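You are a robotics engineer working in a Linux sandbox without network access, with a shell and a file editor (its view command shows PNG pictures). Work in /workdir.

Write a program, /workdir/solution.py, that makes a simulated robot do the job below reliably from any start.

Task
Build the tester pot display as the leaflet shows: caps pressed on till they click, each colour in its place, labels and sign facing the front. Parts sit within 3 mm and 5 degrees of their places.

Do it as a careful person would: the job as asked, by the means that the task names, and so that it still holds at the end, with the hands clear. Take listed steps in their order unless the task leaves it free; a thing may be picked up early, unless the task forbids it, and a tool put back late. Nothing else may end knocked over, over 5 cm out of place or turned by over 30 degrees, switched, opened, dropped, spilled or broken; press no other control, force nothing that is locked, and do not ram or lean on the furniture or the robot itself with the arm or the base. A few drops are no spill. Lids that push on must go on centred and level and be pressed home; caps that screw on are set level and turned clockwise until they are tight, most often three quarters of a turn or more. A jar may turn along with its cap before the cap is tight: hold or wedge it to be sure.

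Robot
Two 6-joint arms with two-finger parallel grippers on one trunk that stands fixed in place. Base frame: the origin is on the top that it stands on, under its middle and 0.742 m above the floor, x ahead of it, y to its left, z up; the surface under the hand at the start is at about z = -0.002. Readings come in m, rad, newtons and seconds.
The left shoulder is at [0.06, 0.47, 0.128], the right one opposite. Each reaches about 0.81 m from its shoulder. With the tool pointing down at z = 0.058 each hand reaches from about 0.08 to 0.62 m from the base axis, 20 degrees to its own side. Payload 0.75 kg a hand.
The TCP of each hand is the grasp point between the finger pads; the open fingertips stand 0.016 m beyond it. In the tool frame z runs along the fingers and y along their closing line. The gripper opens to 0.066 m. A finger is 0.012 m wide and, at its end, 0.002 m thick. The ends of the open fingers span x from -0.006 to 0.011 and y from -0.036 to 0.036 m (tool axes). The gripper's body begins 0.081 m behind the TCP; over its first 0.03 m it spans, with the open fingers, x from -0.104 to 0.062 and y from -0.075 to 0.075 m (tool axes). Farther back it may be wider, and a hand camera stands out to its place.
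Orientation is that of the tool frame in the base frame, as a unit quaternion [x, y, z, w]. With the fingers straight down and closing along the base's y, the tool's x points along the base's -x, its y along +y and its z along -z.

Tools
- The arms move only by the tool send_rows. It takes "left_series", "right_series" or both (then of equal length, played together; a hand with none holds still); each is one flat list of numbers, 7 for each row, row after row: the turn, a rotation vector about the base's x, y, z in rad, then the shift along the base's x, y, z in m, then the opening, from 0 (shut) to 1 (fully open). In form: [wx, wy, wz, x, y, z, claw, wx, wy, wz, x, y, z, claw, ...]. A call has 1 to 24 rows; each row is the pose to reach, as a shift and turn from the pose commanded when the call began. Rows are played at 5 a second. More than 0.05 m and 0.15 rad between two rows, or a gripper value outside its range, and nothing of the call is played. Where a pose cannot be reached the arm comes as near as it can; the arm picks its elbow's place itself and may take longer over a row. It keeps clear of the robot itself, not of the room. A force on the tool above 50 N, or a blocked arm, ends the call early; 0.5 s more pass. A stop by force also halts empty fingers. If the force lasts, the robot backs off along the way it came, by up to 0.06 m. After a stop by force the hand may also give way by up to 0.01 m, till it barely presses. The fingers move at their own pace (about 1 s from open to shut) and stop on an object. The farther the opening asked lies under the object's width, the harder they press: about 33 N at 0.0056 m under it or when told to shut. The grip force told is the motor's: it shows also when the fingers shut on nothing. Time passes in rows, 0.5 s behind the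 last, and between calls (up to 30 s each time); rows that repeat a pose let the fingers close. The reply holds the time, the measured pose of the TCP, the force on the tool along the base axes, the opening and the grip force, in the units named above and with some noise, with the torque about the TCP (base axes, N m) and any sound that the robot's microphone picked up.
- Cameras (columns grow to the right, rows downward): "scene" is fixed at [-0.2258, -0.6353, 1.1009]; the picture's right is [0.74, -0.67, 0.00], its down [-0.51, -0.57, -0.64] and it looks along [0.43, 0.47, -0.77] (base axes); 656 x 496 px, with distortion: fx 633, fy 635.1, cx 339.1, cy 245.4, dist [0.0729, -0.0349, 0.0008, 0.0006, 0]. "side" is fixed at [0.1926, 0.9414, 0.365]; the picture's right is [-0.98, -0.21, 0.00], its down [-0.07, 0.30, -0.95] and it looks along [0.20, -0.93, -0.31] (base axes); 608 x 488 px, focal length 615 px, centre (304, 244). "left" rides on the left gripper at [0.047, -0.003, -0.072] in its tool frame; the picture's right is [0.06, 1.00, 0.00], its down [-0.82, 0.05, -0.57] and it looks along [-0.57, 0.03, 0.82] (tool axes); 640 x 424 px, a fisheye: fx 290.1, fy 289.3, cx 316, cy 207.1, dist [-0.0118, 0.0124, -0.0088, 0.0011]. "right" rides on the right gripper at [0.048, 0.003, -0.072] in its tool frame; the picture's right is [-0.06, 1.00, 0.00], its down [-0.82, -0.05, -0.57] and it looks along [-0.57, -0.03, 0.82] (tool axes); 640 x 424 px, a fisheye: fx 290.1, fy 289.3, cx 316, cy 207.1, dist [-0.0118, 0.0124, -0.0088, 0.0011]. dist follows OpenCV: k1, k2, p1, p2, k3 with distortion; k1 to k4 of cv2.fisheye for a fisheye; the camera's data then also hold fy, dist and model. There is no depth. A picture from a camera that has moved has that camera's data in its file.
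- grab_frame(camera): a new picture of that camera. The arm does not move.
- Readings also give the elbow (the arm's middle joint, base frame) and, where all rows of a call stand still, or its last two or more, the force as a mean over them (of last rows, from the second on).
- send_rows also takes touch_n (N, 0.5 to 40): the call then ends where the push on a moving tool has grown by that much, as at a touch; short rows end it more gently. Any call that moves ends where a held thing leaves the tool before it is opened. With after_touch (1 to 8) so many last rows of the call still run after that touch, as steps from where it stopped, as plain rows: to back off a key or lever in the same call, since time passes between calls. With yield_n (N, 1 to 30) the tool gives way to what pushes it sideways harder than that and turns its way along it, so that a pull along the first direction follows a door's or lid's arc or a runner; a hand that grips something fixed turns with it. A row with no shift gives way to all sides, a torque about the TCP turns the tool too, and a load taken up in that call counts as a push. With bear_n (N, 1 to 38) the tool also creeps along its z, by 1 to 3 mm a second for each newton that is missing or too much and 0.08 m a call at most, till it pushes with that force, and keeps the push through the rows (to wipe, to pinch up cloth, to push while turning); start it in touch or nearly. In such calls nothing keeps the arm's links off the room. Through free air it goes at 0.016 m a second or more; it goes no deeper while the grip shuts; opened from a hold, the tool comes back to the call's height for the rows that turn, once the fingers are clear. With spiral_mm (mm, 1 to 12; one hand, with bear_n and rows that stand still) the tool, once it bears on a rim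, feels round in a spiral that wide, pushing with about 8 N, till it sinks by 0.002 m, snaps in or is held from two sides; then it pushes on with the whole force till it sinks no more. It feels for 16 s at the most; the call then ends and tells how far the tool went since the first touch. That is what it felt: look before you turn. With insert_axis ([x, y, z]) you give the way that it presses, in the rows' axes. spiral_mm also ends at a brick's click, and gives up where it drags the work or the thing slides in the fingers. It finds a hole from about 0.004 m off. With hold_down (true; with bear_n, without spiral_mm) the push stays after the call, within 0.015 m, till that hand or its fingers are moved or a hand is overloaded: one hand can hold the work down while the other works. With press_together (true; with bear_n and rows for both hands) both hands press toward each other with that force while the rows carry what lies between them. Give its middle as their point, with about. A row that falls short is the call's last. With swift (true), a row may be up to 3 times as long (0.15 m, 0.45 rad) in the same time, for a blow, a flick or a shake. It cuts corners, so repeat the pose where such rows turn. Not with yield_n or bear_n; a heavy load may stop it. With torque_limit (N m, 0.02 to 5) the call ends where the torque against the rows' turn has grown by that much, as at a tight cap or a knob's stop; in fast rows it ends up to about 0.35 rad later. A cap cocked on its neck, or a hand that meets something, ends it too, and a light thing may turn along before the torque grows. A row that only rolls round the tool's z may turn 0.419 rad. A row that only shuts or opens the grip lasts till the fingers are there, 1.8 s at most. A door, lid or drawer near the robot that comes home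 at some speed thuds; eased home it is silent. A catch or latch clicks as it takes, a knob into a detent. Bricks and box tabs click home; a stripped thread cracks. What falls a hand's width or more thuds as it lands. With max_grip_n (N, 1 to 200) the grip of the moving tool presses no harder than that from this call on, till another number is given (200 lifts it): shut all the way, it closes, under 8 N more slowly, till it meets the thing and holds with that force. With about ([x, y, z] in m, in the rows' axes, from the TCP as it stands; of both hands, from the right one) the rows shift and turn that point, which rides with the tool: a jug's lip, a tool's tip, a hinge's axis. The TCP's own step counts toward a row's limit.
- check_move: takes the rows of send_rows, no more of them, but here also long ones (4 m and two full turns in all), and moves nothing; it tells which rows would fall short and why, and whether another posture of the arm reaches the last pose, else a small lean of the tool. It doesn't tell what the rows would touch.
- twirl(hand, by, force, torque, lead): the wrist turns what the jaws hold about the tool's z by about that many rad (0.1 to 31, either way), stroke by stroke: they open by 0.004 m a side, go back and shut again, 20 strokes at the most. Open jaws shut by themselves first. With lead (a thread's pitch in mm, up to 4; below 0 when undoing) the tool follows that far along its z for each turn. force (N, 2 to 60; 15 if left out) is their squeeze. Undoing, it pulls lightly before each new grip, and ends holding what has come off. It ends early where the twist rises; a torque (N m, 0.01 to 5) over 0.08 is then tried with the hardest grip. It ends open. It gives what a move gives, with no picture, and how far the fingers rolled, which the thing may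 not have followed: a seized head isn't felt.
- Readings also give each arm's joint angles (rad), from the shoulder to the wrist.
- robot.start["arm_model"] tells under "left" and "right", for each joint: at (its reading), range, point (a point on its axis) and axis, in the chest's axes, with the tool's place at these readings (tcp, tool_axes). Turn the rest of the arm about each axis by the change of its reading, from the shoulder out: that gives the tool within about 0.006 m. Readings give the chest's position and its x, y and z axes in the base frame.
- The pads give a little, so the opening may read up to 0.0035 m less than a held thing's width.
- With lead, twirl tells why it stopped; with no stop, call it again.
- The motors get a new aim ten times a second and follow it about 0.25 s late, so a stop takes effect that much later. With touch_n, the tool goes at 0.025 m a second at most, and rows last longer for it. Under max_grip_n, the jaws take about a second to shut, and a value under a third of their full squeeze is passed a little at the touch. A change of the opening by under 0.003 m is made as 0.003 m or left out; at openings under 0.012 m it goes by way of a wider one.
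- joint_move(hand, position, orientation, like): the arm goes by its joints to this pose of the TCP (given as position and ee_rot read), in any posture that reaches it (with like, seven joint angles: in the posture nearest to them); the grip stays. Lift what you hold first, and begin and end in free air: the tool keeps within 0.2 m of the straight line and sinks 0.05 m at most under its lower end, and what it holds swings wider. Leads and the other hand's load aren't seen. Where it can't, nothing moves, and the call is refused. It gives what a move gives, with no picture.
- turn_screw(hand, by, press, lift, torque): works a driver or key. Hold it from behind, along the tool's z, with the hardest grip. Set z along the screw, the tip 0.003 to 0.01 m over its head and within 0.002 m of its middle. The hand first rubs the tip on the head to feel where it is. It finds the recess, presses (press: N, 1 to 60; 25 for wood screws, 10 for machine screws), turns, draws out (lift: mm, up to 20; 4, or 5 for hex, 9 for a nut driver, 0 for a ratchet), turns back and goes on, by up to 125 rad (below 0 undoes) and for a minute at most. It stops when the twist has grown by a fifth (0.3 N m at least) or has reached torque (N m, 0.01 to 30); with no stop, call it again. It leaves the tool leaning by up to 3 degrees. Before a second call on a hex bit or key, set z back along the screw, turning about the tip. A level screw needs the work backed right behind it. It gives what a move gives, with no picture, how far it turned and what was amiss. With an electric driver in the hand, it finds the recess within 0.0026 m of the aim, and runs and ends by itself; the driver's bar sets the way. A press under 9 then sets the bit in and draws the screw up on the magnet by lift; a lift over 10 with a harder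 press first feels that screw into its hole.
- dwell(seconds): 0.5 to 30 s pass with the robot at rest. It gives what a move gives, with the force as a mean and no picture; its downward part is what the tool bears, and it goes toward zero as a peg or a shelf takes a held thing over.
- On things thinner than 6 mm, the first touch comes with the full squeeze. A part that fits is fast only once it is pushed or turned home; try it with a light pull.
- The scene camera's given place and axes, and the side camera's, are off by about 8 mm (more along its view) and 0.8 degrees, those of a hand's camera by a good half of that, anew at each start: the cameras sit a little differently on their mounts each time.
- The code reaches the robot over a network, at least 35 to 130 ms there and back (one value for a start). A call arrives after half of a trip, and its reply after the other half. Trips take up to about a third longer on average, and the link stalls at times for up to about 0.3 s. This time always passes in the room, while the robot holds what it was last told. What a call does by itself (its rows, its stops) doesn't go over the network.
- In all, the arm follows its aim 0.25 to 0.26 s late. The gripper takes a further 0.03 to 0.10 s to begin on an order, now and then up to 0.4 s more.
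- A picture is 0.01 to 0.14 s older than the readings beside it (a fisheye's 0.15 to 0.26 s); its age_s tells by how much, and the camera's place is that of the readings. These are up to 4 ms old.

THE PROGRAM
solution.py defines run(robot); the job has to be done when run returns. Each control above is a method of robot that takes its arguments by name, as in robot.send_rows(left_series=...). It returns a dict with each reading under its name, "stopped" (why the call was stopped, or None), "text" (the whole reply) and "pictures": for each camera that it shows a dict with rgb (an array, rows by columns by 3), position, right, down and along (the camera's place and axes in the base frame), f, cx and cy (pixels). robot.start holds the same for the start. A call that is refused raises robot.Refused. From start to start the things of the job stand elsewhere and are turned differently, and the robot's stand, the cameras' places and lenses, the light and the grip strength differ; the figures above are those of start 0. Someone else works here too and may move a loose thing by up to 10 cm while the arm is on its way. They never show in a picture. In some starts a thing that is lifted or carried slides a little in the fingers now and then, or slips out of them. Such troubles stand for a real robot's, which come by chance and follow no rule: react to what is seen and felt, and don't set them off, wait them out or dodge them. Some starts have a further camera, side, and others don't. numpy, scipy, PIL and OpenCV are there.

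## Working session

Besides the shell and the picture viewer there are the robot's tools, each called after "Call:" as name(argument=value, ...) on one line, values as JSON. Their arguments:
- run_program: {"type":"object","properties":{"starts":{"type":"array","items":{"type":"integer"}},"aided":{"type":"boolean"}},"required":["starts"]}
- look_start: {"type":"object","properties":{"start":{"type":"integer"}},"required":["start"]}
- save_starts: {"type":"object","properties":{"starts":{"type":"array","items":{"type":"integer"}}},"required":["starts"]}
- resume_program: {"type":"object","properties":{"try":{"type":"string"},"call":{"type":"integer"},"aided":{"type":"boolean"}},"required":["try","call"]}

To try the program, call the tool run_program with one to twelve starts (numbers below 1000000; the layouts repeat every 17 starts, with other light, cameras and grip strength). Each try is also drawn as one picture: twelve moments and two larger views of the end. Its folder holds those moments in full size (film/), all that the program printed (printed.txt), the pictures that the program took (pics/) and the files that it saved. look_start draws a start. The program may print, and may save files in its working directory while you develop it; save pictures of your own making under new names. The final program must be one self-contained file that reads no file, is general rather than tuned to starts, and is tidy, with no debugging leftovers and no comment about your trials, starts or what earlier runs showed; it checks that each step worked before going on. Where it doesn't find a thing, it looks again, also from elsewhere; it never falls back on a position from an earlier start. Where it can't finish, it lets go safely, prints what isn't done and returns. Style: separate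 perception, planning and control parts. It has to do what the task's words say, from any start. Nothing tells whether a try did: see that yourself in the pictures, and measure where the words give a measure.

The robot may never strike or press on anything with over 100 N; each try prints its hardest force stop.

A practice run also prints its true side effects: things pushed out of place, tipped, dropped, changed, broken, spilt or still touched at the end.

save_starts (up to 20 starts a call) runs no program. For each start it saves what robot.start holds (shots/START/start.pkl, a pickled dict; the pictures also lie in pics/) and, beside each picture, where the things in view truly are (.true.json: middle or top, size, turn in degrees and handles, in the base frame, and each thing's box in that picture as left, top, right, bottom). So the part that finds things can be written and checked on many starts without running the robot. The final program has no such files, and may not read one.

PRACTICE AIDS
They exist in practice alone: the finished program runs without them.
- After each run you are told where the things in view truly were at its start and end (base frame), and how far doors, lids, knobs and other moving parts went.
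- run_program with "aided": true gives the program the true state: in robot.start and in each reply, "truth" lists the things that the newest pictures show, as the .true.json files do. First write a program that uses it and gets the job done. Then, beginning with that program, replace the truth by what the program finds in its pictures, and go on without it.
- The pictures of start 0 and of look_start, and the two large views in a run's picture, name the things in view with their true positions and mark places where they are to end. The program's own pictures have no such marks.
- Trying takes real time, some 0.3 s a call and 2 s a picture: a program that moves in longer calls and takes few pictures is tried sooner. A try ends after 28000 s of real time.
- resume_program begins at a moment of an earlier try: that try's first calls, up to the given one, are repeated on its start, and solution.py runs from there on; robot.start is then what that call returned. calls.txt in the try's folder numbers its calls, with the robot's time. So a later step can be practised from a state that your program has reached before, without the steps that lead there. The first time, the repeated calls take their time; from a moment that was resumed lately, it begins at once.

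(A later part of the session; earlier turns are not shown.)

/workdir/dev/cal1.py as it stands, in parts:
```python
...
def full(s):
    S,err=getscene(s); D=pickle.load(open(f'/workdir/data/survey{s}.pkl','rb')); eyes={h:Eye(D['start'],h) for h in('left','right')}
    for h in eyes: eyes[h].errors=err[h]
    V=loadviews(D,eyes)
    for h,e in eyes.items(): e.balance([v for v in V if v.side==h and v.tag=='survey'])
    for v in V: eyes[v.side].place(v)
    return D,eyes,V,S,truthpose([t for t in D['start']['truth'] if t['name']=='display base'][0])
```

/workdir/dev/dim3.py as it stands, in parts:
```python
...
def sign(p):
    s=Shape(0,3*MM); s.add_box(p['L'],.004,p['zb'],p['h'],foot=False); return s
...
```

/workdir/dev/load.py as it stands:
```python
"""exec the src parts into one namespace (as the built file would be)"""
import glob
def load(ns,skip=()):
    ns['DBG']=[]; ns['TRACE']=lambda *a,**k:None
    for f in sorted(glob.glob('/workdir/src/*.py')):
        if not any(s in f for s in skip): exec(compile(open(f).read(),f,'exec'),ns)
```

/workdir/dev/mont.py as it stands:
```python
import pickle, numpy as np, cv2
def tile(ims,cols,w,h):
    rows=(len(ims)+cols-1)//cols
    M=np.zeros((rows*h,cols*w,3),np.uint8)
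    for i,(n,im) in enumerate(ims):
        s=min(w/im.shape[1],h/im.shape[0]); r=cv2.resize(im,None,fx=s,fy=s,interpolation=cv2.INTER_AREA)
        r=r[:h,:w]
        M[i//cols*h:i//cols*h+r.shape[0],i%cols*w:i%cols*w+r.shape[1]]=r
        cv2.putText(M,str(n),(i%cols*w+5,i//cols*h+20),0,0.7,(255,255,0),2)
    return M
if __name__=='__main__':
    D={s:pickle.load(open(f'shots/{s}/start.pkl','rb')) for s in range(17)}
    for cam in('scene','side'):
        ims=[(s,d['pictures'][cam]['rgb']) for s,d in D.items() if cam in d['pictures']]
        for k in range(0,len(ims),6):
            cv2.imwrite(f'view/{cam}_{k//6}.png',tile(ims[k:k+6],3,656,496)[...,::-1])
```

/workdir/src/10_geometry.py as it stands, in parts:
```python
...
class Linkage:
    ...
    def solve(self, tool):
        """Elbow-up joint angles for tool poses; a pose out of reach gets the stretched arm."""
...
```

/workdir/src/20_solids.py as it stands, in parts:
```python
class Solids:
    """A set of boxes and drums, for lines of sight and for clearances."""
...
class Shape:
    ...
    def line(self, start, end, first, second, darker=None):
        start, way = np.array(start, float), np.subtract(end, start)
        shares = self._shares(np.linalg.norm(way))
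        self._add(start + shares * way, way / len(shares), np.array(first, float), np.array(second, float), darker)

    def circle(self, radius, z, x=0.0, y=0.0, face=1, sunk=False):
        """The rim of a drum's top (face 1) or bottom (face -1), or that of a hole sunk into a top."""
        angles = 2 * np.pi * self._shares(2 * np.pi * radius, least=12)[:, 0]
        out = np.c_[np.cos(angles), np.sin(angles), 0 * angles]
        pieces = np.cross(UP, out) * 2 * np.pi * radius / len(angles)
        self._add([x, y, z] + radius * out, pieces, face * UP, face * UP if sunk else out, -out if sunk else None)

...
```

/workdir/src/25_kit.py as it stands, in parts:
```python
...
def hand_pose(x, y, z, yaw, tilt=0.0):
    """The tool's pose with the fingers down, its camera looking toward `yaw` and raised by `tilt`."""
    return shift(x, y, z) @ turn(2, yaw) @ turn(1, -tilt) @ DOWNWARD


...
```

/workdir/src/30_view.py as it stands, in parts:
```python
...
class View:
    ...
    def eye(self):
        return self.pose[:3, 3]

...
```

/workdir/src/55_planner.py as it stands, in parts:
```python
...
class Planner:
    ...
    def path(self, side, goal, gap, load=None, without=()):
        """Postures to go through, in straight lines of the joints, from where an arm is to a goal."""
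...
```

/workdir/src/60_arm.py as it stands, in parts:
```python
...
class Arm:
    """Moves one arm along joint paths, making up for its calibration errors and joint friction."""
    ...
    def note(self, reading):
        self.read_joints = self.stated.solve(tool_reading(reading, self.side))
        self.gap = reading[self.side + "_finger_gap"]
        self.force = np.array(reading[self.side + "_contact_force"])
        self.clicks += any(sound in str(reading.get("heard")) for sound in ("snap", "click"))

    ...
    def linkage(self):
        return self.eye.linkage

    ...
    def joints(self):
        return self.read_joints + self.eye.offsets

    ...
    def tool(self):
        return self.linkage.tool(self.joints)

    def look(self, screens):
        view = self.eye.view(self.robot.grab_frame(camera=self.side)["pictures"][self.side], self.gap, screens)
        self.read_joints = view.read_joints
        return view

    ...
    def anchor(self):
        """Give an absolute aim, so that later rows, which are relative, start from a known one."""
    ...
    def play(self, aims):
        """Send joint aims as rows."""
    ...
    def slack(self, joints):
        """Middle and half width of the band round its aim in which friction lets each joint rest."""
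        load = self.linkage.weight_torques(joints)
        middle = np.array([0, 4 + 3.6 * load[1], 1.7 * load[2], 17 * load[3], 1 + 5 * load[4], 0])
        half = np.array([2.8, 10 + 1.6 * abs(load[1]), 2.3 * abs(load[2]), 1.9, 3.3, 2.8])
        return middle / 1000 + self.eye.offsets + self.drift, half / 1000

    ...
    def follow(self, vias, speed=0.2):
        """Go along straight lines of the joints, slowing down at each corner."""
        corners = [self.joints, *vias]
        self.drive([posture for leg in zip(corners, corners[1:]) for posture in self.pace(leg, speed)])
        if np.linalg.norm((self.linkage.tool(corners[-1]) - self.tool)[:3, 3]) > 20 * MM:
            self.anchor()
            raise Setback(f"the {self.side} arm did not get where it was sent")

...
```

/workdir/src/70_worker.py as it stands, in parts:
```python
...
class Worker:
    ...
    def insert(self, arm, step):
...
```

```bash
cd /workdir && for r in 018_start0 017_start1 010_start0 009_start0; do echo "== $r"; wc -l runs/$r/solution.py; tail -28 runs/$r/solution.py | cut -c1-220; done 2>&1 | head -130
```

```text
== 018_start0
23 runs/018_start0/solution.py
import sys; sys.path.insert(0,'/workdir/dev')
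from pt import *
def run(robot):
    h='left'; L=Linkage(h); T=hand_pose(.40,.25,.12,-.5)
    last=[robot.joint_move(hand=h,position=T[:3,3].tolist(),orientation=Rotation.from_matrix(T[:3,:3]).as_quat().tolist())]
    def series(name,n,f):
        out=[]; P0=rtool(last[0],h)
        for i in range(n):
            last[0]=f(i); P=rtool(last[0],h); out.append(np.r_[(P-P0)[:3,3]*1e3,Rotation.from_matrix(P[:3,:3]@P0[:3,:3].T).as_rotvec()*1e3])
        out=np.array(out); print(name)
        for k in (0,1,2,4,5): print('   ','xyzabc'[k],' '.join('%5.1f'%v for v in out[:,k]))
    rows=lambda r,n,**k:robot.send_rows(left_series=(list(r)+[1.])*n,**k)
    series('dwell',8,lambda i:robot.dwell(seconds=1))
    series('zero2',14,lambda i:rows([0]*6,2))
    series('zero20',5,lambda i:rows([0]*6,20))
    series('alt .2',14,lambda i:rows([0,0,0,.0002*(-1)**i,0,0],2))
    series('roll',14,lambda i:rows([0,0,.02,0,0,0],2))
    series('x+1',18,lambda i:rows([0,0,0,.001,0,0],2))
    series('y+1',18,lambda i:rows([0,0,0,0,.001,0],2))
    series('y+1 one row',18,lambda i:rows([0,0,0,0,.001,0],1))
    series('z-2',18,lambda i:rows([0,0,0,0,0,-.002],2))
    series('z-2 touch',12,lambda i:rows([0,0,0,0,0,-.002],2,touch_n=30))
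    series('y+5',14,lambda i:rows([0,0,0,0,.005,0],3))
== 017_start1
2150 runs/017_start1/solution.py
        if RESUME:
            import json
            s.start['pictures']={h:dict(json.load(open('/workdir/runs/%s/pics/000_%s.json'%(RESUME[0],h))),rgb=np.zeros((424,640,3),np.uint8)) for h in('left','right')}
    def __getattr__(s,k):
        def f(**a):
            _S['n']+=1; r=getattr(s._r,k)(**a); _S['clock']=r.get('clock',_S['clock'])
            if k=='grab_frame':
                if r.get('truth'): _S['looks'].append((_S['n'],r['truth']))
                if _S['job'].scene.base is not None: SNAPSHOT(_S['job'],'look')
            else:
                extra=[l for l in r['text'].split('\n') if l.split(':')[0] not in r and l.strip()]+[str(r[x]) for x in r if 'sound' in x]
                if extra: TRACE('    >',k,' | '.join(extra)[:300])
                _S['last']=r
            return r
        return f
_run=run
def run(robot):
    try: _run(_Proxy(robot))
    finally:
        _pk.dump((robot.start.get('truth'),_S['looks']),open('truth.pkl','wb')); print('cpu %.0f'%_time.process_time())
_play=Arm.play; _S['rows']=[]
def _logged(s,aims,**k):
    before,aim,t=s.read_joints,s.aim,_S['clock']
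    try: _play(s,aims,**k)
    finally:
        r=_S['last']; _S['rows'].append(dict(n=_S['n'],side=s.side,aim0=aim,aims=np.array(aims),before=before,after=s.read_joints,held=s.held and s.held.name,t0=t,t1=_S['clock'],f=r[s.side+'_contact_force'],m=r[s.side+'_
        if len(_S['rows'])%20==0: _pk.dump(_S['rows'],open('rows.pkl','wb'))
Arm.play=_logged
== 010_start0
23 runs/010_start0/solution.py
import sys; sys.path.insert(0,'/workdir/dev')
from lab2 import *
def run(robot):
    L=Lab(robot); t0=time.time()
    B=[t for t in robot.start['truth'] if t['name']=='display base'][0]['centre']
    park=lambda s:tp(.24,.5*s,.25,.15*s)
    L.go('right',park(-1)); L.go('left',park(1))
    for h,s in(('left',1),('right',-1)):
        a=L.A[h]
        for (x,y),yaws in(((.25,.36),(1.2,-.2,-1.6,-2.8)),((.42,.30),(-2.8,-1.5,0,1.5)),((.30,.08),(1.3,0,-1.4,-2.8))):
            for yaw in yaws:
                if L.go(h,tp(x,y*s,.22,yaw*s,.25),rest=2): L.shot(h,'survey')
        rad=np.arctan2(B[1]-.47*s,B[0]-.06)
        for dy,tilt,d,z in((0,0,.0,.13),(1.3,.3,.07,.14),(-1.3,.3,.07,.14),(0,.6,.16,.15),(2.5,0,.03,.17),(-2.5,0,.03,.17)):
            yaw=rad+dy; c=np.array(B[:2])-.05*np.array([np.cos(rad),np.sin(rad)])-(d-.04)*np.array([np.cos(yaw),np.sin(yaw)])
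            for back in(0,.03,.06,.09):
                T=tp(*(c-back*np.array([np.cos(rad),np.sin(rad)])),z,yaw,tilt)
                if a.linkage.allows(a.linkage.solve(T)):
                    L.go(h,T,rest=2); L.shot(h,'base'); break
        L.go(h,tp(.36,.2*s,.22,-.3*s,.45),rest=2); L.shot(h,'finger')
        a.set_gap(.02); a.play([a.aim]*2); L.shot(h,'finger'); a.set_gap(.066)
        L.go(h,park(s))
    L.save(); print(len(L.shots),time.time()-t0)
== 009_start0
14 runs/009_start0/solution.py
import sys; sys.path.insert(0,'/workdir/dev')
from lab import *
def run(robot):
    L=Lab(robot)
    L.go('right',[.3,-.3,.25],tool(0))
    for h in SIDE:
        L.go(h,[.38,.25*SIDE[h],.22],tool(-.3*SIDE[h],.45))
        for g in(1,.8,.6,.45,.3,.15,0,1):
            L.go(h,*L.cmd[h],g=g,hold=5); L.shot(h,'finger')
    L.go('left',[.3,.3,.25],tool(-1.57))
    L.go('left',[.25,.22,.26],tool(-1.57,.95))
    for y in(0,.8,1.57,2.4,3.14):
        L.go('right',[.25,-.10,.14],tool(y),hold=2); L.shot('left','body'); L.robot.grab_frame(camera='side')
    L.save()
```

```bash
cd /workdir && cat > solution.py <<'EOF'
import sys; sys.path.insert(0,'/workdir/dev')
from pt import *
def run(robot):
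    a=Arm(robot,'left'); a.anchor(); out={}
    def jm(aim):
        a.aim=aim; T=a.stated.tool(aim); w,s,e,r,p,n=aim
        a.note(robot.joint_move(hand='left',position=T[:3,3].tolist(),orientation=Rotation.from_matrix(T[:3,:3]).as_quat().tolist(),like=[w,s,0.,e,r,p,n]))
    M={'row1':lambda t:a.play([t]),'row1+4':lambda t:a.play([t]*5),'ramp8':lambda t:a.play(list(np.linspace(a.aim,t,9)[1:])),'jm':jm}
    q0=a.linkage.solve(hand_pose(.40,.25,.26,-.5))
    for rep in range(2):
      for k,f in M.items():
        a.follow([q0]); a.anchor(); R=[]
        for sign in(1,-1):
          for i in range(24):
            f(a.aim+sign*np.array([1,1,-1,1,1,1])*(.0046+(i==0)*np.array([.004,.04,.012,.004,.004,.004]))); R.append(a.read_joints-a.aim)
        out[k,rep]=np.array(R)
    pickle.dump(out,open('out.pkl','wb'))
EOF
```

```text
(no output)
```

Call:
run_program(starts=[1], aided=true)

```text
start 1: the program ran to its end; ended at 525 s after 401 calls; force stops 0; side effects: none; picture: runs/024_start1/film.png
truly, at the start (base frame, m): display base middle [0.247, 0.014, 0.011], turned 95.0 degrees; short post middle [0.34, -0.421, 0.036], turned -58.0 degrees; short post middle [0.486, -0.404, 0.036], turned -17.0 degrees; long post middle [0.364, -0.358, 0.069], turned -89.0 degrees; long post middle [0.424, -0.357, 0.069], turned -89.0 degrees; long shelf middle [0.381, -0.195, 0.003], turned 0.0 degrees; short shelf middle [0.114, -0.248, 0.003], turned 171.0 degrees; sign arch middle [0.471, 0.319, 0.046], turned -89.0 degrees; header sign middle [0.556, -0.291, 0.038], turned -93.0 degrees; red tester pot middle [0.303, 0.326, 0.024], turned -68.0 degrees; orange tester pot middle [0.379, 0.399, 0.024], turned -114.0 degrees; yellow tester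 pot middle [0.102, 0.173, 0.024], turned 3.0 degrees; green tester pot middle [0.304, 0.392, 0.024], turned -86.0 degrees; teal tester pot middle [0.166, 0.33, 0.024], turned -81.0 degrees; blue tester pot middle [0.39, 0.178, 0.024], turned -162.0 degrees; purple tester pot middle [0.237, 0.246, 0.024], turned -111.0 degrees
truly, at the end (base frame, m): display base middle [0.247, 0.014, 0.011], turned 95.0 degrees; short post middle [0.34, -0.421, 0.036], turned -58.0 degrees; short post middle [0.486, -0.404, 0.036], turned -17.0 degrees; long post middle [0.364, -0.358, 0.069], turned -89.0 degrees; long post middle [0.424, -0.357, 0.069], turned -89.0 degrees; long shelf middle [0.381, -0.195, 0.003], turned 0.0 degrees; short shelf middle [0.114, -0.248, 0.003], turned 171.0 degrees; sign arch middle [0.471, 0.319, 0.046], turned -89.0 degrees; header sign middle [0.556, -0.291, 0.038], turned -93.0 degrees; red tester pot middle [0.303, 0.326, 0.024], turned -68.0 degrees; orange tester pot middle [0.379, 0.399, 0.024], turned -114.0 degrees; yellow tester pot middle [0.102, 0.173, 0.024], turned 3.0 degrees; green tester pot middle [0.304, 0.392, 0.024], turned -86.0 degrees; teal tester pot middle [0.166, 0.33, 0.024], turned -81.0 degrees; blue tester pot middle [0.39, 0.178, 0.024], turned -162.0 degrees; purple tester pot middle [0.237, 0.246, 0.024], turned -111.0 degrees
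```

```bash
cd /workdir && python - <<'EOF'
import pickle,numpy as np
np.set_printoptions(linewidth=220,suppress=True,precision=1)
o=pickle.load(open('runs/024_start1/out.pkl','rb'))
for k,R in o.items():
    R=R*1e3; A,B=R[2:24],R[26:]
    print(k,'sd diff',np.r_[np.diff(A,axis=0),np.diff(B,axis=0)].std(0),'sd',np.r_[A-A.mean(0),B-B.mean(0)].std(0),'half',(B.mean(0)-A.mean(0))/2)
for k in(('row1',0),('jm',0)):
    for j in range(6): print(k,j,' '.join('%3.0f'%v for v in o[k][:,j]*1e3))
EOF
```

```text
('row1', 0) sd diff [1.8 3.6 4.  3.3 3.9 2.4] sd [1.5 2.8 4.4 2.2 3.  2. ] half [ 2.6 19.8 -7.7  3.   6.5  1.4]
('row1+4', 0) sd diff [2.1 3.9 5.1 3.7 5.5 2.5] sd [1.6 3.  4.6 2.4 3.6 2.3] half [ 2.4 19.1 -6.8  2.8  5.8  1.6]
('ramp8', 0) sd diff [2.1 4.  4.4 3.9 4.4 2.7] sd [1.6 2.7 3.8 2.4 3.3 2.1] half [ 2.6 19.5 -5.8  2.6  5.2  1.1]
('jm', 0) sd diff [1.8 3.2 3.8 3.2 4.2 2.3] sd [1.2 2.  2.4 2.1 2.6 1.9] half [ 3.1 20.2 -7.8  3.   5.8  1.4]
('row1', 1) sd diff [2.  3.8 4.5 3.6 4.4 2.7] sd [1.5 2.8 4.3 2.3 3.5 2.4] half [ 3.6 19.8 -6.1  2.9  4.5  1.7]
('row1+4', 1) sd diff [2.3 4.1 5.5 3.6 5.1 2.8] sd [1.7 2.8 4.3 2.2 3.6 2.1] half [ 3.  19.9 -7.3  2.8  5.3  2.3]
('ramp8', 1) sd diff [2.2 3.7 4.3 3.3 4.5 2.2] sd [1.5 2.4 3.5 2.1 3.2 2.1] half [ 3.  18.4 -4.5  2.8  4.   2.2]
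('jm', 1) sd diff [2.2 3.3 4.  3.4 4.4 2.7] sd [1.3 2.  2.6 2.1 2.7 2.1] half [ 2.9 19.9 -7.3  3.4  5.4  1.5]
('row1', 0) 0  -4  -0  -1  -3  -5  -4  -3  -4  -2  -4  -5  -3  -4  -5  -5  -6  -3  -3  -1  -3  -3  -2  -2  -4   5   4   3   3   0   0  -0   1   0   3  -0  -1   2   2   4   3   2   3   0   3   2   3   4   2
('row1', 0) 1   2  -2   5  -1   3  -1   6   6   2   5   2   2  -4  -3  -5   1  -1  -1  -5  -1   0  -2   1  -0  38  38  37  37  41  41  36  40  40  41  43  42  36  40  42  44  39  36  42  37  43  39  43  38
('row1', 0) 2  11  14   8  15  12  15   9   9  10  10  13  14  20  24  24  16  14  16  21  17  17  19  15  16  11  12  10   6   1  -2   4  -0  -0  -1  -1  -2   6   3  -2  -5  -0   2  -4  -0  -6  -5  -9  -2
('row1', 0) 3  -1  -4  -4  -3  -2  -5  -4  -2  -6  -2  -1  -4  -5  -3  -3   1  -3  -0  -6  -4  -3  -5  -4  -3   2   1  -0  -1   3   2   3   5   6  -1   3   6   1   4  -1   3   6   1   6   3   7   2  -0   3
('row1', 0) 4  -2  -7  -1  -9  -3  -5  -1  -5  -7  -5  -8  -5 -12 -11 -12  -5  -6  -8 -12  -7  -4 -10  -3  -6  -1   0   1   3   6   8   5   8   6   7   9   6   2   4   6   8   5   4   9   6  11   9  13   6
('row1', 0) 5  -3  -1  -1  -2  -5  -2  -0  -2  -6  -5  -5  -2  -3  -3  -4  -2   0  -3  -5  -3   0   1  -1  -5   3   1   3   3  -0  -3  -1   1  -2   1  -5  -1  -0  -0   0  -2   3   4   0   2   1  -1   1   1
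('jm', 0) 0  -5  -2  -4  -2  -2  -4  -4  -5  -4  -4  -4  -3  -3  -5  -3  -3  -2  -4  -3  -6  -3  -3  -4  -4   2   4   1   2   5   4   1   2   1   1   5   1   2   4   2   4   2   1   5   3   4   3   3   1
('jm', 0) 1  -2  -5   2  -3   1  -2  -1   3  -1  -4   2  -1   5   1  -3   1   1   1  -1   3   1   2   0   1  44  40  43  40  39  41  41  40  45  41  40  44  38  40  41  41  42  40  39  41  37  40  43  39
('jm', 0) 2  17  20  12  17  15  17  19  12  15  19  12  14   8  13  19  13  13  14  19  14  13  13  15  14  -1   1  -1   3   1  -0  -1  -1  -6  -1  -0  -4   3  -3  -2  -2  -2  -1   2  -2   0  -1  -6  -0
('jm', 0) 3  -0  -4  -1  -5  -4  -3  -2  -2  -4  -1   0  -3  -3  -2  -4  -2  -3  -3  -4  -1  -5  -3  -2  -0   5   1   4   1   0   2   5   5   7   7  -1   5   6   1   5  -1   3   8   0   4   0   5   2   3
('jm', 0) 4  -7 -11  -5 -10  -6  -7 -10  -1  -5 -10  -5  -8  -1  -5 -12  -7  -4  -5 -10  -4  -7  -4  -9  -6   0  -0   4   3   3   3   7   3   9   4   5   9   4   5   8   5   8   7   1   6   2   5  10   4
('jm', 0) 5  -4  -1  -1   0   2  -1  -5  -5  -3  -2  -1   0  -5  -4  -2  -1  -1  -6  -4  -4  -0   1  -3  -2   3   4   1   2   2   0  -2   2   0  -1   1  -3   1   1  -1  -0  -2   3   5   3   2   1  -0  -1
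```

```bash
cd /workdir && python - <<'EOF'
s=open('solution.py').read()
s=s[:s.index("    for rep in")]+'''    for k in('jm','row1'):
      for j in(5,4,1,0):
        a.follow([q0]); a.anchor(); R=[a.read_joints]
        for i in range(30):
            M[k](a.aim+np.eye(6)[j]*(.0015+(i==0)*(j==1)*.015)); R.append(a.read_joints)
        out[k,j]=np.array(R)-R[0]
    pickle.dump(out,open('out.pkl','wb'))
'''
open('solution.py','w').write(s)
EOF
```

```text
(no output)
```

Call:
run_program(starts=[1], aided=true)

```text
start 1: the program ran to its end; ended at 201 s after 257 calls; force stops 0; side effects: none; picture: runs/025_start1/film.png
truly, at the start (base frame, m): display base middle [0.247, 0.014, 0.011], turned 95.0 degrees; short post middle [0.34, -0.421, 0.036], turned -58.0 degrees; short post middle [0.486, -0.404, 0.036], turned -17.0 degrees; long post middle [0.364, -0.358, 0.069], turned -89.0 degrees; long post middle [0.424, -0.357, 0.069], turned -89.0 degrees; long shelf middle [0.381, -0.195, 0.003], turned 0.0 degrees; short shelf middle [0.114, -0.248, 0.003], turned 171.0 degrees; sign arch middle [0.471, 0.319, 0.046], turned -89.0 degrees; header sign middle [0.556, -0.291, 0.038], turned -93.0 degrees; red tester pot middle [0.303, 0.326, 0.024], turned -68.0 degrees; orange tester pot middle [0.379, 0.399, 0.024], turned -114.0 degrees; yellow tester pot middle [0.102, 0.173, 0.024], turned 3.0 degrees; green tester pot middle [0.304, 0.392, 0.024], turned -86.0 degrees; teal tester pot middle [0.166, 0.33, 0.024], turned -81.0 degrees; blue tester pot middle [0.39, 0.178, 0.024], turned -162.0 degrees; purple tester pot middle [0.237, 0.246, 0.024], turned -111.0 degrees
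truly, at the end (base frame, m): display base middle [0.247, 0.014, 0.011], turned 95.0 degrees; short post middle [0.34, -0.421, 0.036], turned -58.0 degrees; short post middle [0.486, -0.404, 0.036], turned -17.0 degrees; long post middle [0.364, -0.358, 0.069], turned -89.0 degrees; long post middle [0.424, -0.357, 0.069], turned -89.0 degrees; long shelf middle [0.381, -0.195, 0.003], turned 0.0 degrees; short shelf middle [0.114, -0.248, 0.003], turned 171.0 degrees; sign arch middle [0.471, 0.319, 0.046], turned -89.0 degrees; header sign middle [0.556, -0.291, 0.038], turned -93.0 degrees; red tester pot middle [0.303, 0.326, 0.024], turned -68.0 degrees; orange tester pot middle [0.379, 0.399, 0.024], turned -114.0 degrees; yellow tester pot middle [0.102, 0.173, 0.024], turned 3.0 degrees; green tester pot middle [0.304, 0.392, 0.024], turned -86.0 degrees; teal tester pot middle [0.166, 0.33, 0.024], turned -81.0 degrees; blue tester pot middle [0.39, 0.178, 0.024], turned -162.0 degrees; purple tester pot middle [0.237, 0.246, 0.024], turned -111.0 degrees
```

```bash
cd /workdir && python - <<'EOF'
import pickle,numpy as np
o=pickle.load(open('runs/025_start1/out.pkl','rb'))
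for k in o:
    print(k)
    for j in range(6): print(' ',j,' '.join('%2.0f'%v for v in o[k][:,j]*1e3).replace('-0',' 0'))
EOF
```

```text
('jm', 5)
  0  0  0  0  0  0  0  0  0  0  0  0  0  0  0  0  0  0  0  0  0  0  0  0  0  0  0  0  0  0  0  0
  1  0  0  0  0  0  0  0  0  0  0  0  0  0  0  0  0  0  0  0  0  0  0  0  0  0  0  0  0  0  0  0
  2  0  0  0  0  0  0  0  0  0  0  0  0  0  0  0  0  0  0  0  0  0  0  0  0  0  0  0  0  0  0  0
  3  0  0  0  0  0  0  0  0  0  0  0  0  0  0  0  0  0  0  0  0  0  0  0  0  0  0  0  0  0  0  0
  4  0  0  0  0  0  0  0  0  0  0  0  0  0  0  0  0  0  0  0  0  0  0  0  0  0  0  0  0  0  0  0
  5  0  0  0  0  4  4  4  4  4 11 11 11 15 15 15 19 21 21 21 25 25 25 31 31 31 31 37 37 37 37 41
('jm', 4)
  0  0  0  0  0  0  0  0  0  0  0 -1 -1 -1 -1 -1 -1  0  0  0  0  0  0  0  0  0  0  0  0  0  0  0
  1  0  0  0  0  0  1  1  1  0  0  0  0  0  0  0  0  0  0  0  0  0  0  1  1  1  1  1  0  2  1  1
  2  0  0  0  0  1  0  0  0  3  4  3  3  3  3  3  3  3  3  3  3  3  3  2  2  2  2  2  3  1  1  1
  3  0  0  0  0  1 -1  1  1  1  1  1  1  1  1  1  1  0  0  0  0  0  0  0  0  0  0  0  0  0  0  0
  4  0  0  0  0  1  1  7  7  5  5 14 14 14 14 14 14 23 22 22 22 22 22 34 34 34 34 33 33 42 42 42
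  5  0  0  0  0  0  0  4  4  4  4  4  4  4  4  4  4  6  6  6  6  6  6  4  4  4  4  4  4  5  5  5
('jm', 1)
  0  0  0  0  0  0  0  0  0  0  0  0  0  0  0  0 -1 -1 -1 -1 -1  0  0  0  0  0  0 -1  0  0  0  0
  1  0 -1 -1  0  0  6  6  6  6  7 12 12 12 12 13 20 23 23 23 23 25 29 29 29 29 29 34 36 36 36 36
  2  0  1  1  2  2  1  1  1  1  2  3  4  4  4  3  0  0  1  1  1  2  1  2  2  2  2  2  2  3  3  3
  3  0  0  0  1  1  1  1  1  1  1  1  1  1  1  1  1  0  0  0  0  1  0  0  0  0  0  1  0  0  0  0
  4  0  0  0  0  0  2  2  2  2 -1 -1 -2 -2 -2 -1  2  3  2  2  2  0  1  1  1  1  1 -1  0 -1 -1 -1
  5  0  0  0  0  0  0  0  0  0  0  0  0  0  0  0  1  1  1  1  1  2  2  2  2  2  2  0  1  1  1  1
('jm', 0)
  0  0  0  0  1  1  4  5  7  8  9 11 13 14 16 18 20 20 22 25 25 27 29 29 32 34 34 36 38 39 40 42
  1  0  0  0  0  0  0  0  1  0  0 -1 -1  0  0 -1  0  0 -1  0  0  0 -1 -1 -1  0  0  0  0  0  0 -1
  2  0  0  0  0  0  0  0 -1 -1  0  1  1  1  0  2  0  0  1  0  0  1  2  2  2  0  0 -1  0  0 -1  2
  3  0  0  0  0  0  0  0  0  0  0  0  0  0  0  0  0  0  0  0  0  0  0  0  0  0  0  0  0  0  0  0
  4  0  0  0  0  0 -1 -1  1  1  0  0  0 -1  0 -1  0  0 -1  0  0 -1 -1 -1 -1  0  0  0  0  0  1 -1
  5  0  0  0  1  1  2  1  1  2  1  1  0  0  1  1  1  1  2  0  0  0  0  0  3  1  1  1  1  2  3  3
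('row1', 5)
  0  0  0  0  0  0  0  0  0  0  0  0  0  0  0  0  0  0  0  0  0  0  0  0  0  0  0  0  0  0  0  0
  1  0  0  0  0  0  0 -1 -1 -2 -2 -1 -1 -1 -1 -2 -2 -2 -2 -2 -2 -2 -2 -2 -2 -1 -1 -1 -1 -1 -1 -1
  2  0  0  0  0  0  0  1  1  3  3  1  1  1  1  3  3  3  3  3  3  3  3  3  3  1  1  1  1  1  1  1
  3  0  0  0  0  0  0 -1 -1 -1 -1  0  0  0  0 -1 -1 -1 -1 -1 -1 -1 -1 -1 -1  0  0  0  0  0  0  0
  4  0  0  0  0  0  0 -2 -2 -3 -3 -1 -1 -1 -1 -3 -3 -3 -3 -3 -3 -3 -3 -3 -3 -1 -1 -1 -1 -1 -1 -1
  5  0  0  0  0  0  0  6  6  6  6 10 10 10 12 19 21 21 21 21 29 29 29 29 29 35 35 35 35 35 41 41
('row1', 4)
  0  0  0  0  0  1  1  1  1  1  0  0  0  1  0  0  0  0  1  1  1  0  0  0  1  0  0  0  1  1  1  0
  1  0  0  0  0 -1 -1 -1 -1 -1 -1 -1 -1  0  0  0  0  0  1  1  0 -1 -1 -1 -1 -1 -1 -1 -2 -1 -1  0
  2  0  0  0  0  2  2  2  2  2  2  2  2 -1  0  0  2  2  1  1  2  4  4  4  3  3  3  8 11 11 11 16
  3  0  0  0  0 -1 -1 -1 -1 -1  1  1  1  0  0  0 -1 -1 -1 -1 -1  0  0  0 -1  1  1  0 -2 -1 -1 -1
  4  0  0  0  0  4  4  4  4  4  7  7  7 13 13 13 15 15 20 20 19 22 22 22 27 31 31 31 30 31 31 33
  5  0  0  0  0  1  0  0  0  0  0  0  0  1  0  0  0  0  0  0  0  0  0  0  0  0  0  0  1  1  1  0
('row1', 1)
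  0  0  0  0  0 -1  0  0  0  0  0  0  0  0  0  0  0  0  1  1 -1 -1  0  0  0  0  0  0  0  0 -1 -1
  1  0  0  0  0 -1  5  7  7  7  7 14 14 14 16 18 18 18 24 25 27 28 27 28 31 33 35 35 34 34 41 41
  2  0 -1 -1 -1  1 -1 -1  0  0  0  0  0  0  0  2  2  2 -1 -1 -1  0  0  1  3  2  1  2  2  2  0  0
  3  0  0  0  0  1 -1  0  0  0  0 -1 -1 -1  0 -1 -1 -1 -2 -2 -1 -1 -1  0 -1  0 -1 -1 -1 -1  1  1
  4  0  0  0  0 -3  0  0 -1 -1 -1  3  3  3  3  2  1  1  3  2  3  3  1 -3 -5 -3 -2 -2 -2 -2  0  0
  5  0  2  2  2  1  2  2  2  2  2  2  2  2  2  2  2  2  3  2  1  1  1  2  2  2  2  2  2  2  1  1
('row1', 0)
  0  0  0  0  1  3  3  4  6  7 10 10 12 14 16 15 17 20 21 22 22 22 25 28 28 30 32 33 33 35 37 39
  1  0 -1 -1 -1  0  0  0  0  0 -1  0  0  0 -1 -1 -1  0  0 -1 -1 -1 -2 -1 -1 -1 -2 -1  0 -1 -1 -1
  2  0  2  2  1  1  1  0  1  1  0  0  1  1  1  1  1  1  1  2  2  2  2  2  2  1  2  2  0  1  2  2
  3  0  0  0  0  0  0  0  0  0  0  0  0  0  0  2  2  0  0  2  2  2  2  0  0  0  0  0  0  0  0  0
  4  0 -1 -1 -1 -1 -1 -1  0  0  0  0  0  0  0 -1 -1 -1 -1 -1 -1 -1 -2 -1 -1 -1 -1 -1  0 -1 -1 -1
  5  0  0  0  1  1  1  0  1  1  1  2  2  2 -1 -2 -1  0  0 -2 -4 -4 -2 -2 -2 -3 -3 -4 -4 -4 -2 -2
```

```bash
cd /workdir
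python - <<'EOF'
s=open('/workdir/solution.py').read()
s=s[:s.index("    for k in('jm'")]+'''    rng=np.random.default_rng(0); half=np.array([3,20,7,3,5,2])*1e-3; sg=np.array([1,1,-1,1,1,1])
    for size in(.012,.025,.05):
      for rows in(1,3,0):
        a.follow([q0]); a.anchor(); B=a.aim.copy(); R=[]
        for i in range(12):
            T=B+rng.uniform(-.004,.004,6); A=T-sg*(size+2*half)
            a.play(list(np.linspace(a.aim,A,4)[1:]))
            if rows: a.play(list(np.linspace(a.aim,T,rows+1)[1:])+[T])
            else: jm(T)
            R.append(np.r_[a.read_joints-a.aim,(a.stated.tool(a.read_joints)-a.stated.tool(a.aim))[:3,3]])
        out[size,rows]=np.array(R)
    pickle.dump(out,open('out.pkl','wb'))
'''
open('/workdir/solution.py','w').write(s)
EOF
```

```text
(no output)
```

Call:
run_program(starts=[1], aided=true)

```text
start 1: the program ran to its end; ended at 259 s after 235 calls; force stops 0; side effects: none; picture: runs/026_start1/film.png
truly, at the start (base frame, m): display base middle [0.247, 0.014, 0.011], turned 95.0 degrees; short post middle [0.34, -0.421, 0.036], turned -58.0 degrees; short post middle [0.486, -0.404, 0.036], turned -17.0 degrees; long post middle [0.364, -0.358, 0.069], turned -89.0 degrees; long post middle [0.424, -0.357, 0.069], turned -89.0 degrees; long shelf middle [0.381, -0.195, 0.003], turned 0.0 degrees; short shelf middle [0.114, -0.248, 0.003], turned 171.0 degrees; sign arch middle [0.471, 0.319, 0.046], turned -89.0 degrees; header sign middle [0.556, -0.291, 0.038], turned -93.0 degrees; red tester pot middle [0.303, 0.326, 0.024], turned -68.0 degrees; orange tester pot middle [0.379, 0.399, 0.024], turned -114.0 degrees; yellow tester pot middle [0.102, 0.173, 0.024], turned 3.0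 degrees; green tester pot middle [0.304, 0.392, 0.024], turned -86.0 degrees; teal tester pot middle [0.166, 0.33, 0.024], turned -81.0 degrees; blue tester pot middle [0.39, 0.178, 0.024], turned -162.0 degrees; purple tester pot middle [0.237, 0.246, 0.024], turned -111.0 degrees
truly, at the end (base frame, m): display base middle [0.247, 0.014, 0.011], turned 95.0 degrees; short post middle [0.34, -0.421, 0.036], turned -58.0 degrees; short post middle [0.486, -0.404, 0.036], turned -17.0 degrees; long post middle [0.364, -0.358, 0.069], turned -89.0 degrees; long post middle [0.424, -0.357, 0.069], turned -89.0 degrees; long shelf middle [0.381, -0.195, 0.003], turned 0.0 degrees; short shelf middle [0.114, -0.248, 0.003], turned 171.0 degrees; sign arch middle [0.471, 0.319, 0.046], turned -89.0 degrees; header sign middle [0.556, -0.291, 0.038], turned -93.0 degrees; red tester pot middle [0.303, 0.326, 0.024], turned -68.0 degrees; orange tester pot middle [0.379, 0.399, 0.024], turned -114.0 degrees; yellow tester pot middle [0.102, 0.173, 0.024], turned 3.0 degrees; green tester pot middle [0.304, 0.392, 0.024], turned -86.0 degrees; teal tester pot middle [0.166, 0.33, 0.024], turned -81.0 degrees; blue tester pot middle [0.39, 0.178, 0.024], turned -162.0 degrees; purple tester pot middle [0.237, 0.246, 0.024], turned -111.0 degrees
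```

```bash
cd /workdir && python - <<'EOF'
import pickle,numpy as np
np.set_printoptions(linewidth=220,suppress=True,precision=1,floatmode='fixed')
o=pickle.load(open('runs/026_start1/out.pkl','rb'))
for k,R in o.items():
    R=R*1e3; print(k,'mean',R.mean(0)[:6],'sd',R.std(0)[:6],'pos sd',R.std(0)[6:],'diff/1.4',np.diff(R,axis=0).std(0)[6:]/1.41)
EOF
```

```text
(0.012, 1) mean [-3.0 -1.0 16.2 -2.2 -7.4 -1.7] sd [2.9 4.4 4.6 1.4 4.4 3.7] pos sd [1.2 0.8 0.7] diff/1.4 [1.0 0.9 0.7]
(0.012, 3) mean [-1.7  0.7 13.8 -2.8 -5.7 -0.7] sd [1.1 3.6 5.2 1.8 4.3 2.2] pos sd [0.4 0.7 0.5] diff/1.4 [0.3 0.7 0.4]
(0.012, 0) mean [-3.2 -2.2 15.6 -3.8 -7.6 -2.6] sd [1.0 2.6 3.6 2.1 3.9 3.2] pos sd [0.3 0.2 0.4] diff/1.4 [0.3 0.2 0.3]
(0.025, 1) mean [-3.8  0.5 13.9 -3.5 -3.9 -4.7] sd [2.4 4.6 7.9 1.9 5.1 3.3] pos sd [0.9 1.2 0.8] diff/1.4 [1.1 1.4 0.6]
(0.025, 3) mean [-3.0 -0.2 13.8 -2.4 -3.7 -2.3] sd [2.7 3.2 3.8 0.8 3.1 4.1] pos sd [0.8 0.9 0.7] diff/1.4 [0.8 0.8 0.7]
(0.025, 0) mean [-3.1 -1.2 15.1 -4.2 -6.5 -3.7] sd [0.8 2.0 2.9 1.3 3.4 1.9] pos sd [0.3 0.2 0.2] diff/1.4 [0.2 0.2 0.3]
(0.05, 1) mean [-2.9 -1.0 18.4 -4.0 -8.8 -2.2] sd [4.7 6.1 9.3 2.2 5.9 5.5] pos sd [1.0 1.9 1.1] diff/1.4 [1.1 0.9 1.0]
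(0.05, 3) mean [-2.5  0.7 13.6 -3.3 -5.2 -3.3] sd [2.8 2.2 3.2 2.6 3.7 3.6] pos sd [0.6 0.8 0.7] diff/1.4 [0.6 0.8 0.6]
(0.05, 0) mean [-4.1 -2.2 16.9 -3.3 -8.0 -2.4] sd [0.9 2.2 2.7 1.8 3.7 1.6] pos sd [0.2 0.2 0.3] diff/1.4 [0.1 0.2 0.3]
```

```bash
cd /workdir && f=$(ls runs/023_start1/pics/*right.json | tail -1); cat $f | tr -d ' \n' | cut -c1-700; echo; python - <<'EOF'
s=open('/workdir/solution.py').read()
s=s[:s.index("    for size in")]+'''    note=a.note; last={}
    def n2(r): last['r']=r; note(r)
    a.note=n2
    def rec():
        qa=a.read_joints; qj=np.delete(last['r']['left_joint angles'],2); a.look(Solids()); return np.array([a.aim,qa,qj,a.read_joints])
    q0=a.linkage.solve(hand_pose(.46,.22,.24,-.9,.3))
    a.follow([q0]); a.anchor(); B=a.aim.copy(); R=[]
    for i in range(12):
        T=B+rng.uniform(-.004,.004,6); jm(T-sg*(.02+2*half)); jm(T); R.append(rec())
    out['big']=np.array(R); R=[]
    for i in range(90):
        s=np.where(rng.random(6)<.75,np.sign(B-a.aim+rng.normal(0,.03,6)),0); mid,h=a.slack(a.joints)
        jm(a.joints-mid+s*(half+rng.uniform(0,.018,6))); R.append(rec())
    out['rand']=np.array(R)
    pickle.dump(out,open('out.pkl','wb'))
'''
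open('/workdir/solution.py','w').write(s)
EOF
```

```text
{"position":[0.0719,-0.2417,0.092],"right":[0.2327,0.9725,-0.0116],"down":[0.8194,-0.1896,0.5409],"along":[0.5237,-0.1354,-0.841],"f":290.1,"cx":316.0,"cy":207.1,"fy":289.3,"dist":[-0.0118,0.0124,-0.0088,0.0011],"model":"fisheye","age_s":0.179}
```

Call:
run_program(starts=[1,5], aided=true)

```text
start 1: the program ran to its end; ended at 105 s after 219 calls; force stops 0; side effects: none; picture: runs/027_start1/film.png
truly, at the start (base frame, m): display base middle [0.247, 0.014, 0.011], turned 95.0 degrees; short post middle [0.34, -0.421, 0.036], turned -58.0 degrees; short post middle [0.486, -0.404, 0.036], turned -17.0 degrees; long post middle [0.364, -0.358, 0.069], turned -89.0 degrees; long post middle [0.424, -0.357, 0.069], turned -89.0 degrees; long shelf middle [0.381, -0.195, 0.003], turned 0.0 degrees; short shelf middle [0.114, -0.248, 0.003], turned 171.0 degrees; sign arch middle [0.471, 0.319, 0.046], turned -89.0 degrees; header sign middle [0.556, -0.291, 0.038], turned -93.0 degrees; red tester pot middle [0.303, 0.326, 0.024], turned -68.0 degrees; orange tester pot middle [0.379, 0.399, 0.024], turned -114.0 degrees; yellow tester pot middle [0.102, 0.173, 0.024], turned 3.0 degrees; green tester pot middle [0.304, 0.392, 0.024], turned -86.0 degrees; teal tester pot middle [0.166, 0.33, 0.024], turned -81.0 degrees; blue tester pot middle [0.39, 0.178, 0.024], turned -162.0 degrees; purple tester pot middle [0.237, 0.246, 0.024], turned -111.0 degrees
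truly, at the end (base frame, m): display base middle [0.247, 0.014, 0.011], turned 95.0 degrees; short post middle [0.34, -0.421, 0.036], turned -58.0 degrees; short post middle [0.486, -0.404, 0.036], turned -17.0 degrees; long post middle [0.364, -0.358, 0.069], turned -89.0 degrees; long post middle [0.424, -0.357, 0.069], turned -89.0 degrees; long shelf middle [0.381, -0.195, 0.003], turned 0.0 degrees; short shelf middle [0.114, -0.248, 0.003], turned 171.0 degrees; sign arch middle [0.471, 0.319, 0.046], turned -89.0 degrees; header sign middle [0.556, -0.291, 0.038], turned -93.0 degrees; red tester pot middle [0.303, 0.326, 0.024], turned -68.0 degrees; orange tester pot middle [0.379, 0.399, 0.024], turned -114.0 degrees; yellow tester pot middle [0.102, 0.173, 0.024], turned 3.0 degrees; green tester pot middle [0.304, 0.392, 0.024], turned -86.0 degrees; teal tester pot middle [0.166, 0.33, 0.024], turned -81.0 degrees; blue tester pot middle [0.39, 0.178, 0.024], turned -162.0 degrees; purple tester pot middle [0.237, 0.246, 0.024], turned -111.0 degrees

start 5: the program ran to its end; ended at 104 s after 219 calls; force stops 0; side effects: none; picture: runs/027_start5/film.png
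truly, at the start (base frame, m): display base middle [0.331, -0.003, 0.004], turned 3.0 degrees; short post middle [0.2, -0.255, 0.029], turned 80.0 degrees; short post middle [0.356, -0.144, 0.029], turned 47.0 degrees; long post middle [0.338, -0.432, 0.062], turned -94.0 degrees; long post middle [0.397, -0.436, 0.062], turned -94.0 degrees; long shelf middle [0.386, -0.222, -0.004], turned -2.0 degrees; short shelf middle [0.284, -0.342, -0.004], turned 4.0 degrees; sign arch middle [0.456, 0.285, 0.039], turned -86.0 degrees; header sign middle [0.602, -0.353, 0.031], turned -59.0 degrees; red tester pot middle [0.295, 0.279, 0.017], turned -60.0 degrees; orange tester pot middle [0.371, 0.371, 0.017], turned -112.0 degrees; yellow tester pot middle [0.133, 0.081, 0.017], turned 131.0 degrees; green tester pot middle [0.305, 0.359, 0.017], turned -83.0 degrees; teal tester pot middle [0.147, 0.321, 0.017], turned -21.0 degrees; blue tester pot middle [0.381, 0.184, 0.017], turned -120.0 degrees; purple tester pot middle [0.233, 0.222, 0.017], turned -78.0 degrees
truly, at the end (base frame, m): display base middle [0.331, -0.003, 0.004], turned 3.0 degrees; short post middle [0.2, -0.255, 0.029], turned 80.0 degrees; short post middle [0.356, -0.144, 0.029], turned 47.0 degrees; long post middle [0.338, -0.432, 0.062], turned -94.0 degrees; long post middle [0.397, -0.436, 0.062], turned -94.0 degrees; long shelf middle [0.386, -0.222, -0.004], turned -2.0 degrees; short shelf middle [0.284, -0.342, -0.004], turned 4.0 degrees; sign arch middle [0.456, 0.285, 0.039], turned -86.0 degrees; header sign middle [0.602, -0.353, 0.031], turned -59.0 degrees; red tester pot middle [0.295, 0.279, 0.017], turned -60.0 degrees; orange tester pot middle [0.371, 0.371, 0.017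], turned -112.0 degrees; yellow tester pot middle [0.133, 0.081, 0.017], turned 131.0 degrees; green tester pot middle [0.305, 0.359, 0.017], turned -83.0 degrees; teal tester pot middle [0.147, 0.321, 0.017], turned -21.0 degrees; blue tester pot middle [0.381, 0.184, 0.017], turned -120.0 degrees; purple tester pot middle [0.233, 0.222, 0.017], turned -78.0 degrees
```

```bash
cd /workdir && cat > dev/st1.py <<'EOF'
import pickle,numpy as np,cv2,sys
np.set_printoptions(linewidth=220,suppress=True,precision=1,floatmode='fixed')
im=np.full((2*420,6*260,3),255,np.uint8)
for r,run in enumerate(sys.argv[1:]):
    o=pickle.load(open(f'/workdir/runs/{run}/out.pkl','rb')); R=o['big']*1e3
    for k,n in((1,'tcp'),(2,'joint'),(3,'pic')): print(run,n,'lag sd',(R[:,k]-R[:,0]).std(0),'vs pic',(R[:,k]-R[:,3]).std(0))
    R=o['rand']*1e3
    for j in range(6):
        x=R[1:,0,j]-R[:-1,2,j]; y=R[1:,2,j]-R[:-1,2,j]; c=np.median(x); sc=120/np.abs(x-c).max()
        for g in range(-60,61,10):
            if abs(g-c)*sc<125: cv2.line(im,(int(j*260+130+(g-c)*sc),r*420+10),(int(j*260+130+(g-c)*sc),r*420+410),(200,200,200) if g else (0,0,255))
            if abs(g)<25: cv2.line(im,(j*260+5,r*420+210-g*9),(j*260+255,r*420+210-g*9),(200,200,200))
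        for a,b in zip(x,y): cv2.circle(im,(int(j*260+130+(a-c)*sc),int(r*420+210-b*9)),2,(0,0,0),-1)
cv2.imwrite('/workdir/view/a.png',im)
EOF
python dev/st1.py 027_start1 027_start5
```

```text
027_start1 tcp lag sd [1.1 1.4 1.8 2.4 1.9 2.6] vs pic [0.5 0.7 1.2 0.7 1.0 1.0]
027_start1 joint lag sd [1.5 1.6 1.6 2.7 1.9 2.8] vs pic [0.6 1.0 1.0 0.7 0.8 0.8]
027_start1 pic lag sd [1.4 1.4 1.8 2.6 1.5 2.6] vs pic [0.0 0.0 0.0 0.0 0.0 0.0]
027_start5 tcp lag sd [1.0 1.6 2.5 1.8 2.3 1.9] vs pic [0.7 1.1 1.8 1.0 1.7 1.2]
027_start5 joint lag sd [1.2 1.2 2.2 1.9 2.4 1.8] vs pic [0.8 0.7 1.0 0.7 0.8 0.7]
027_start5 pic lag sd [1.0 1.3 2.2 1.7 2.3 2.1] vs pic [0.0 0.0 0.0 0.0 0.0 0.0]
```

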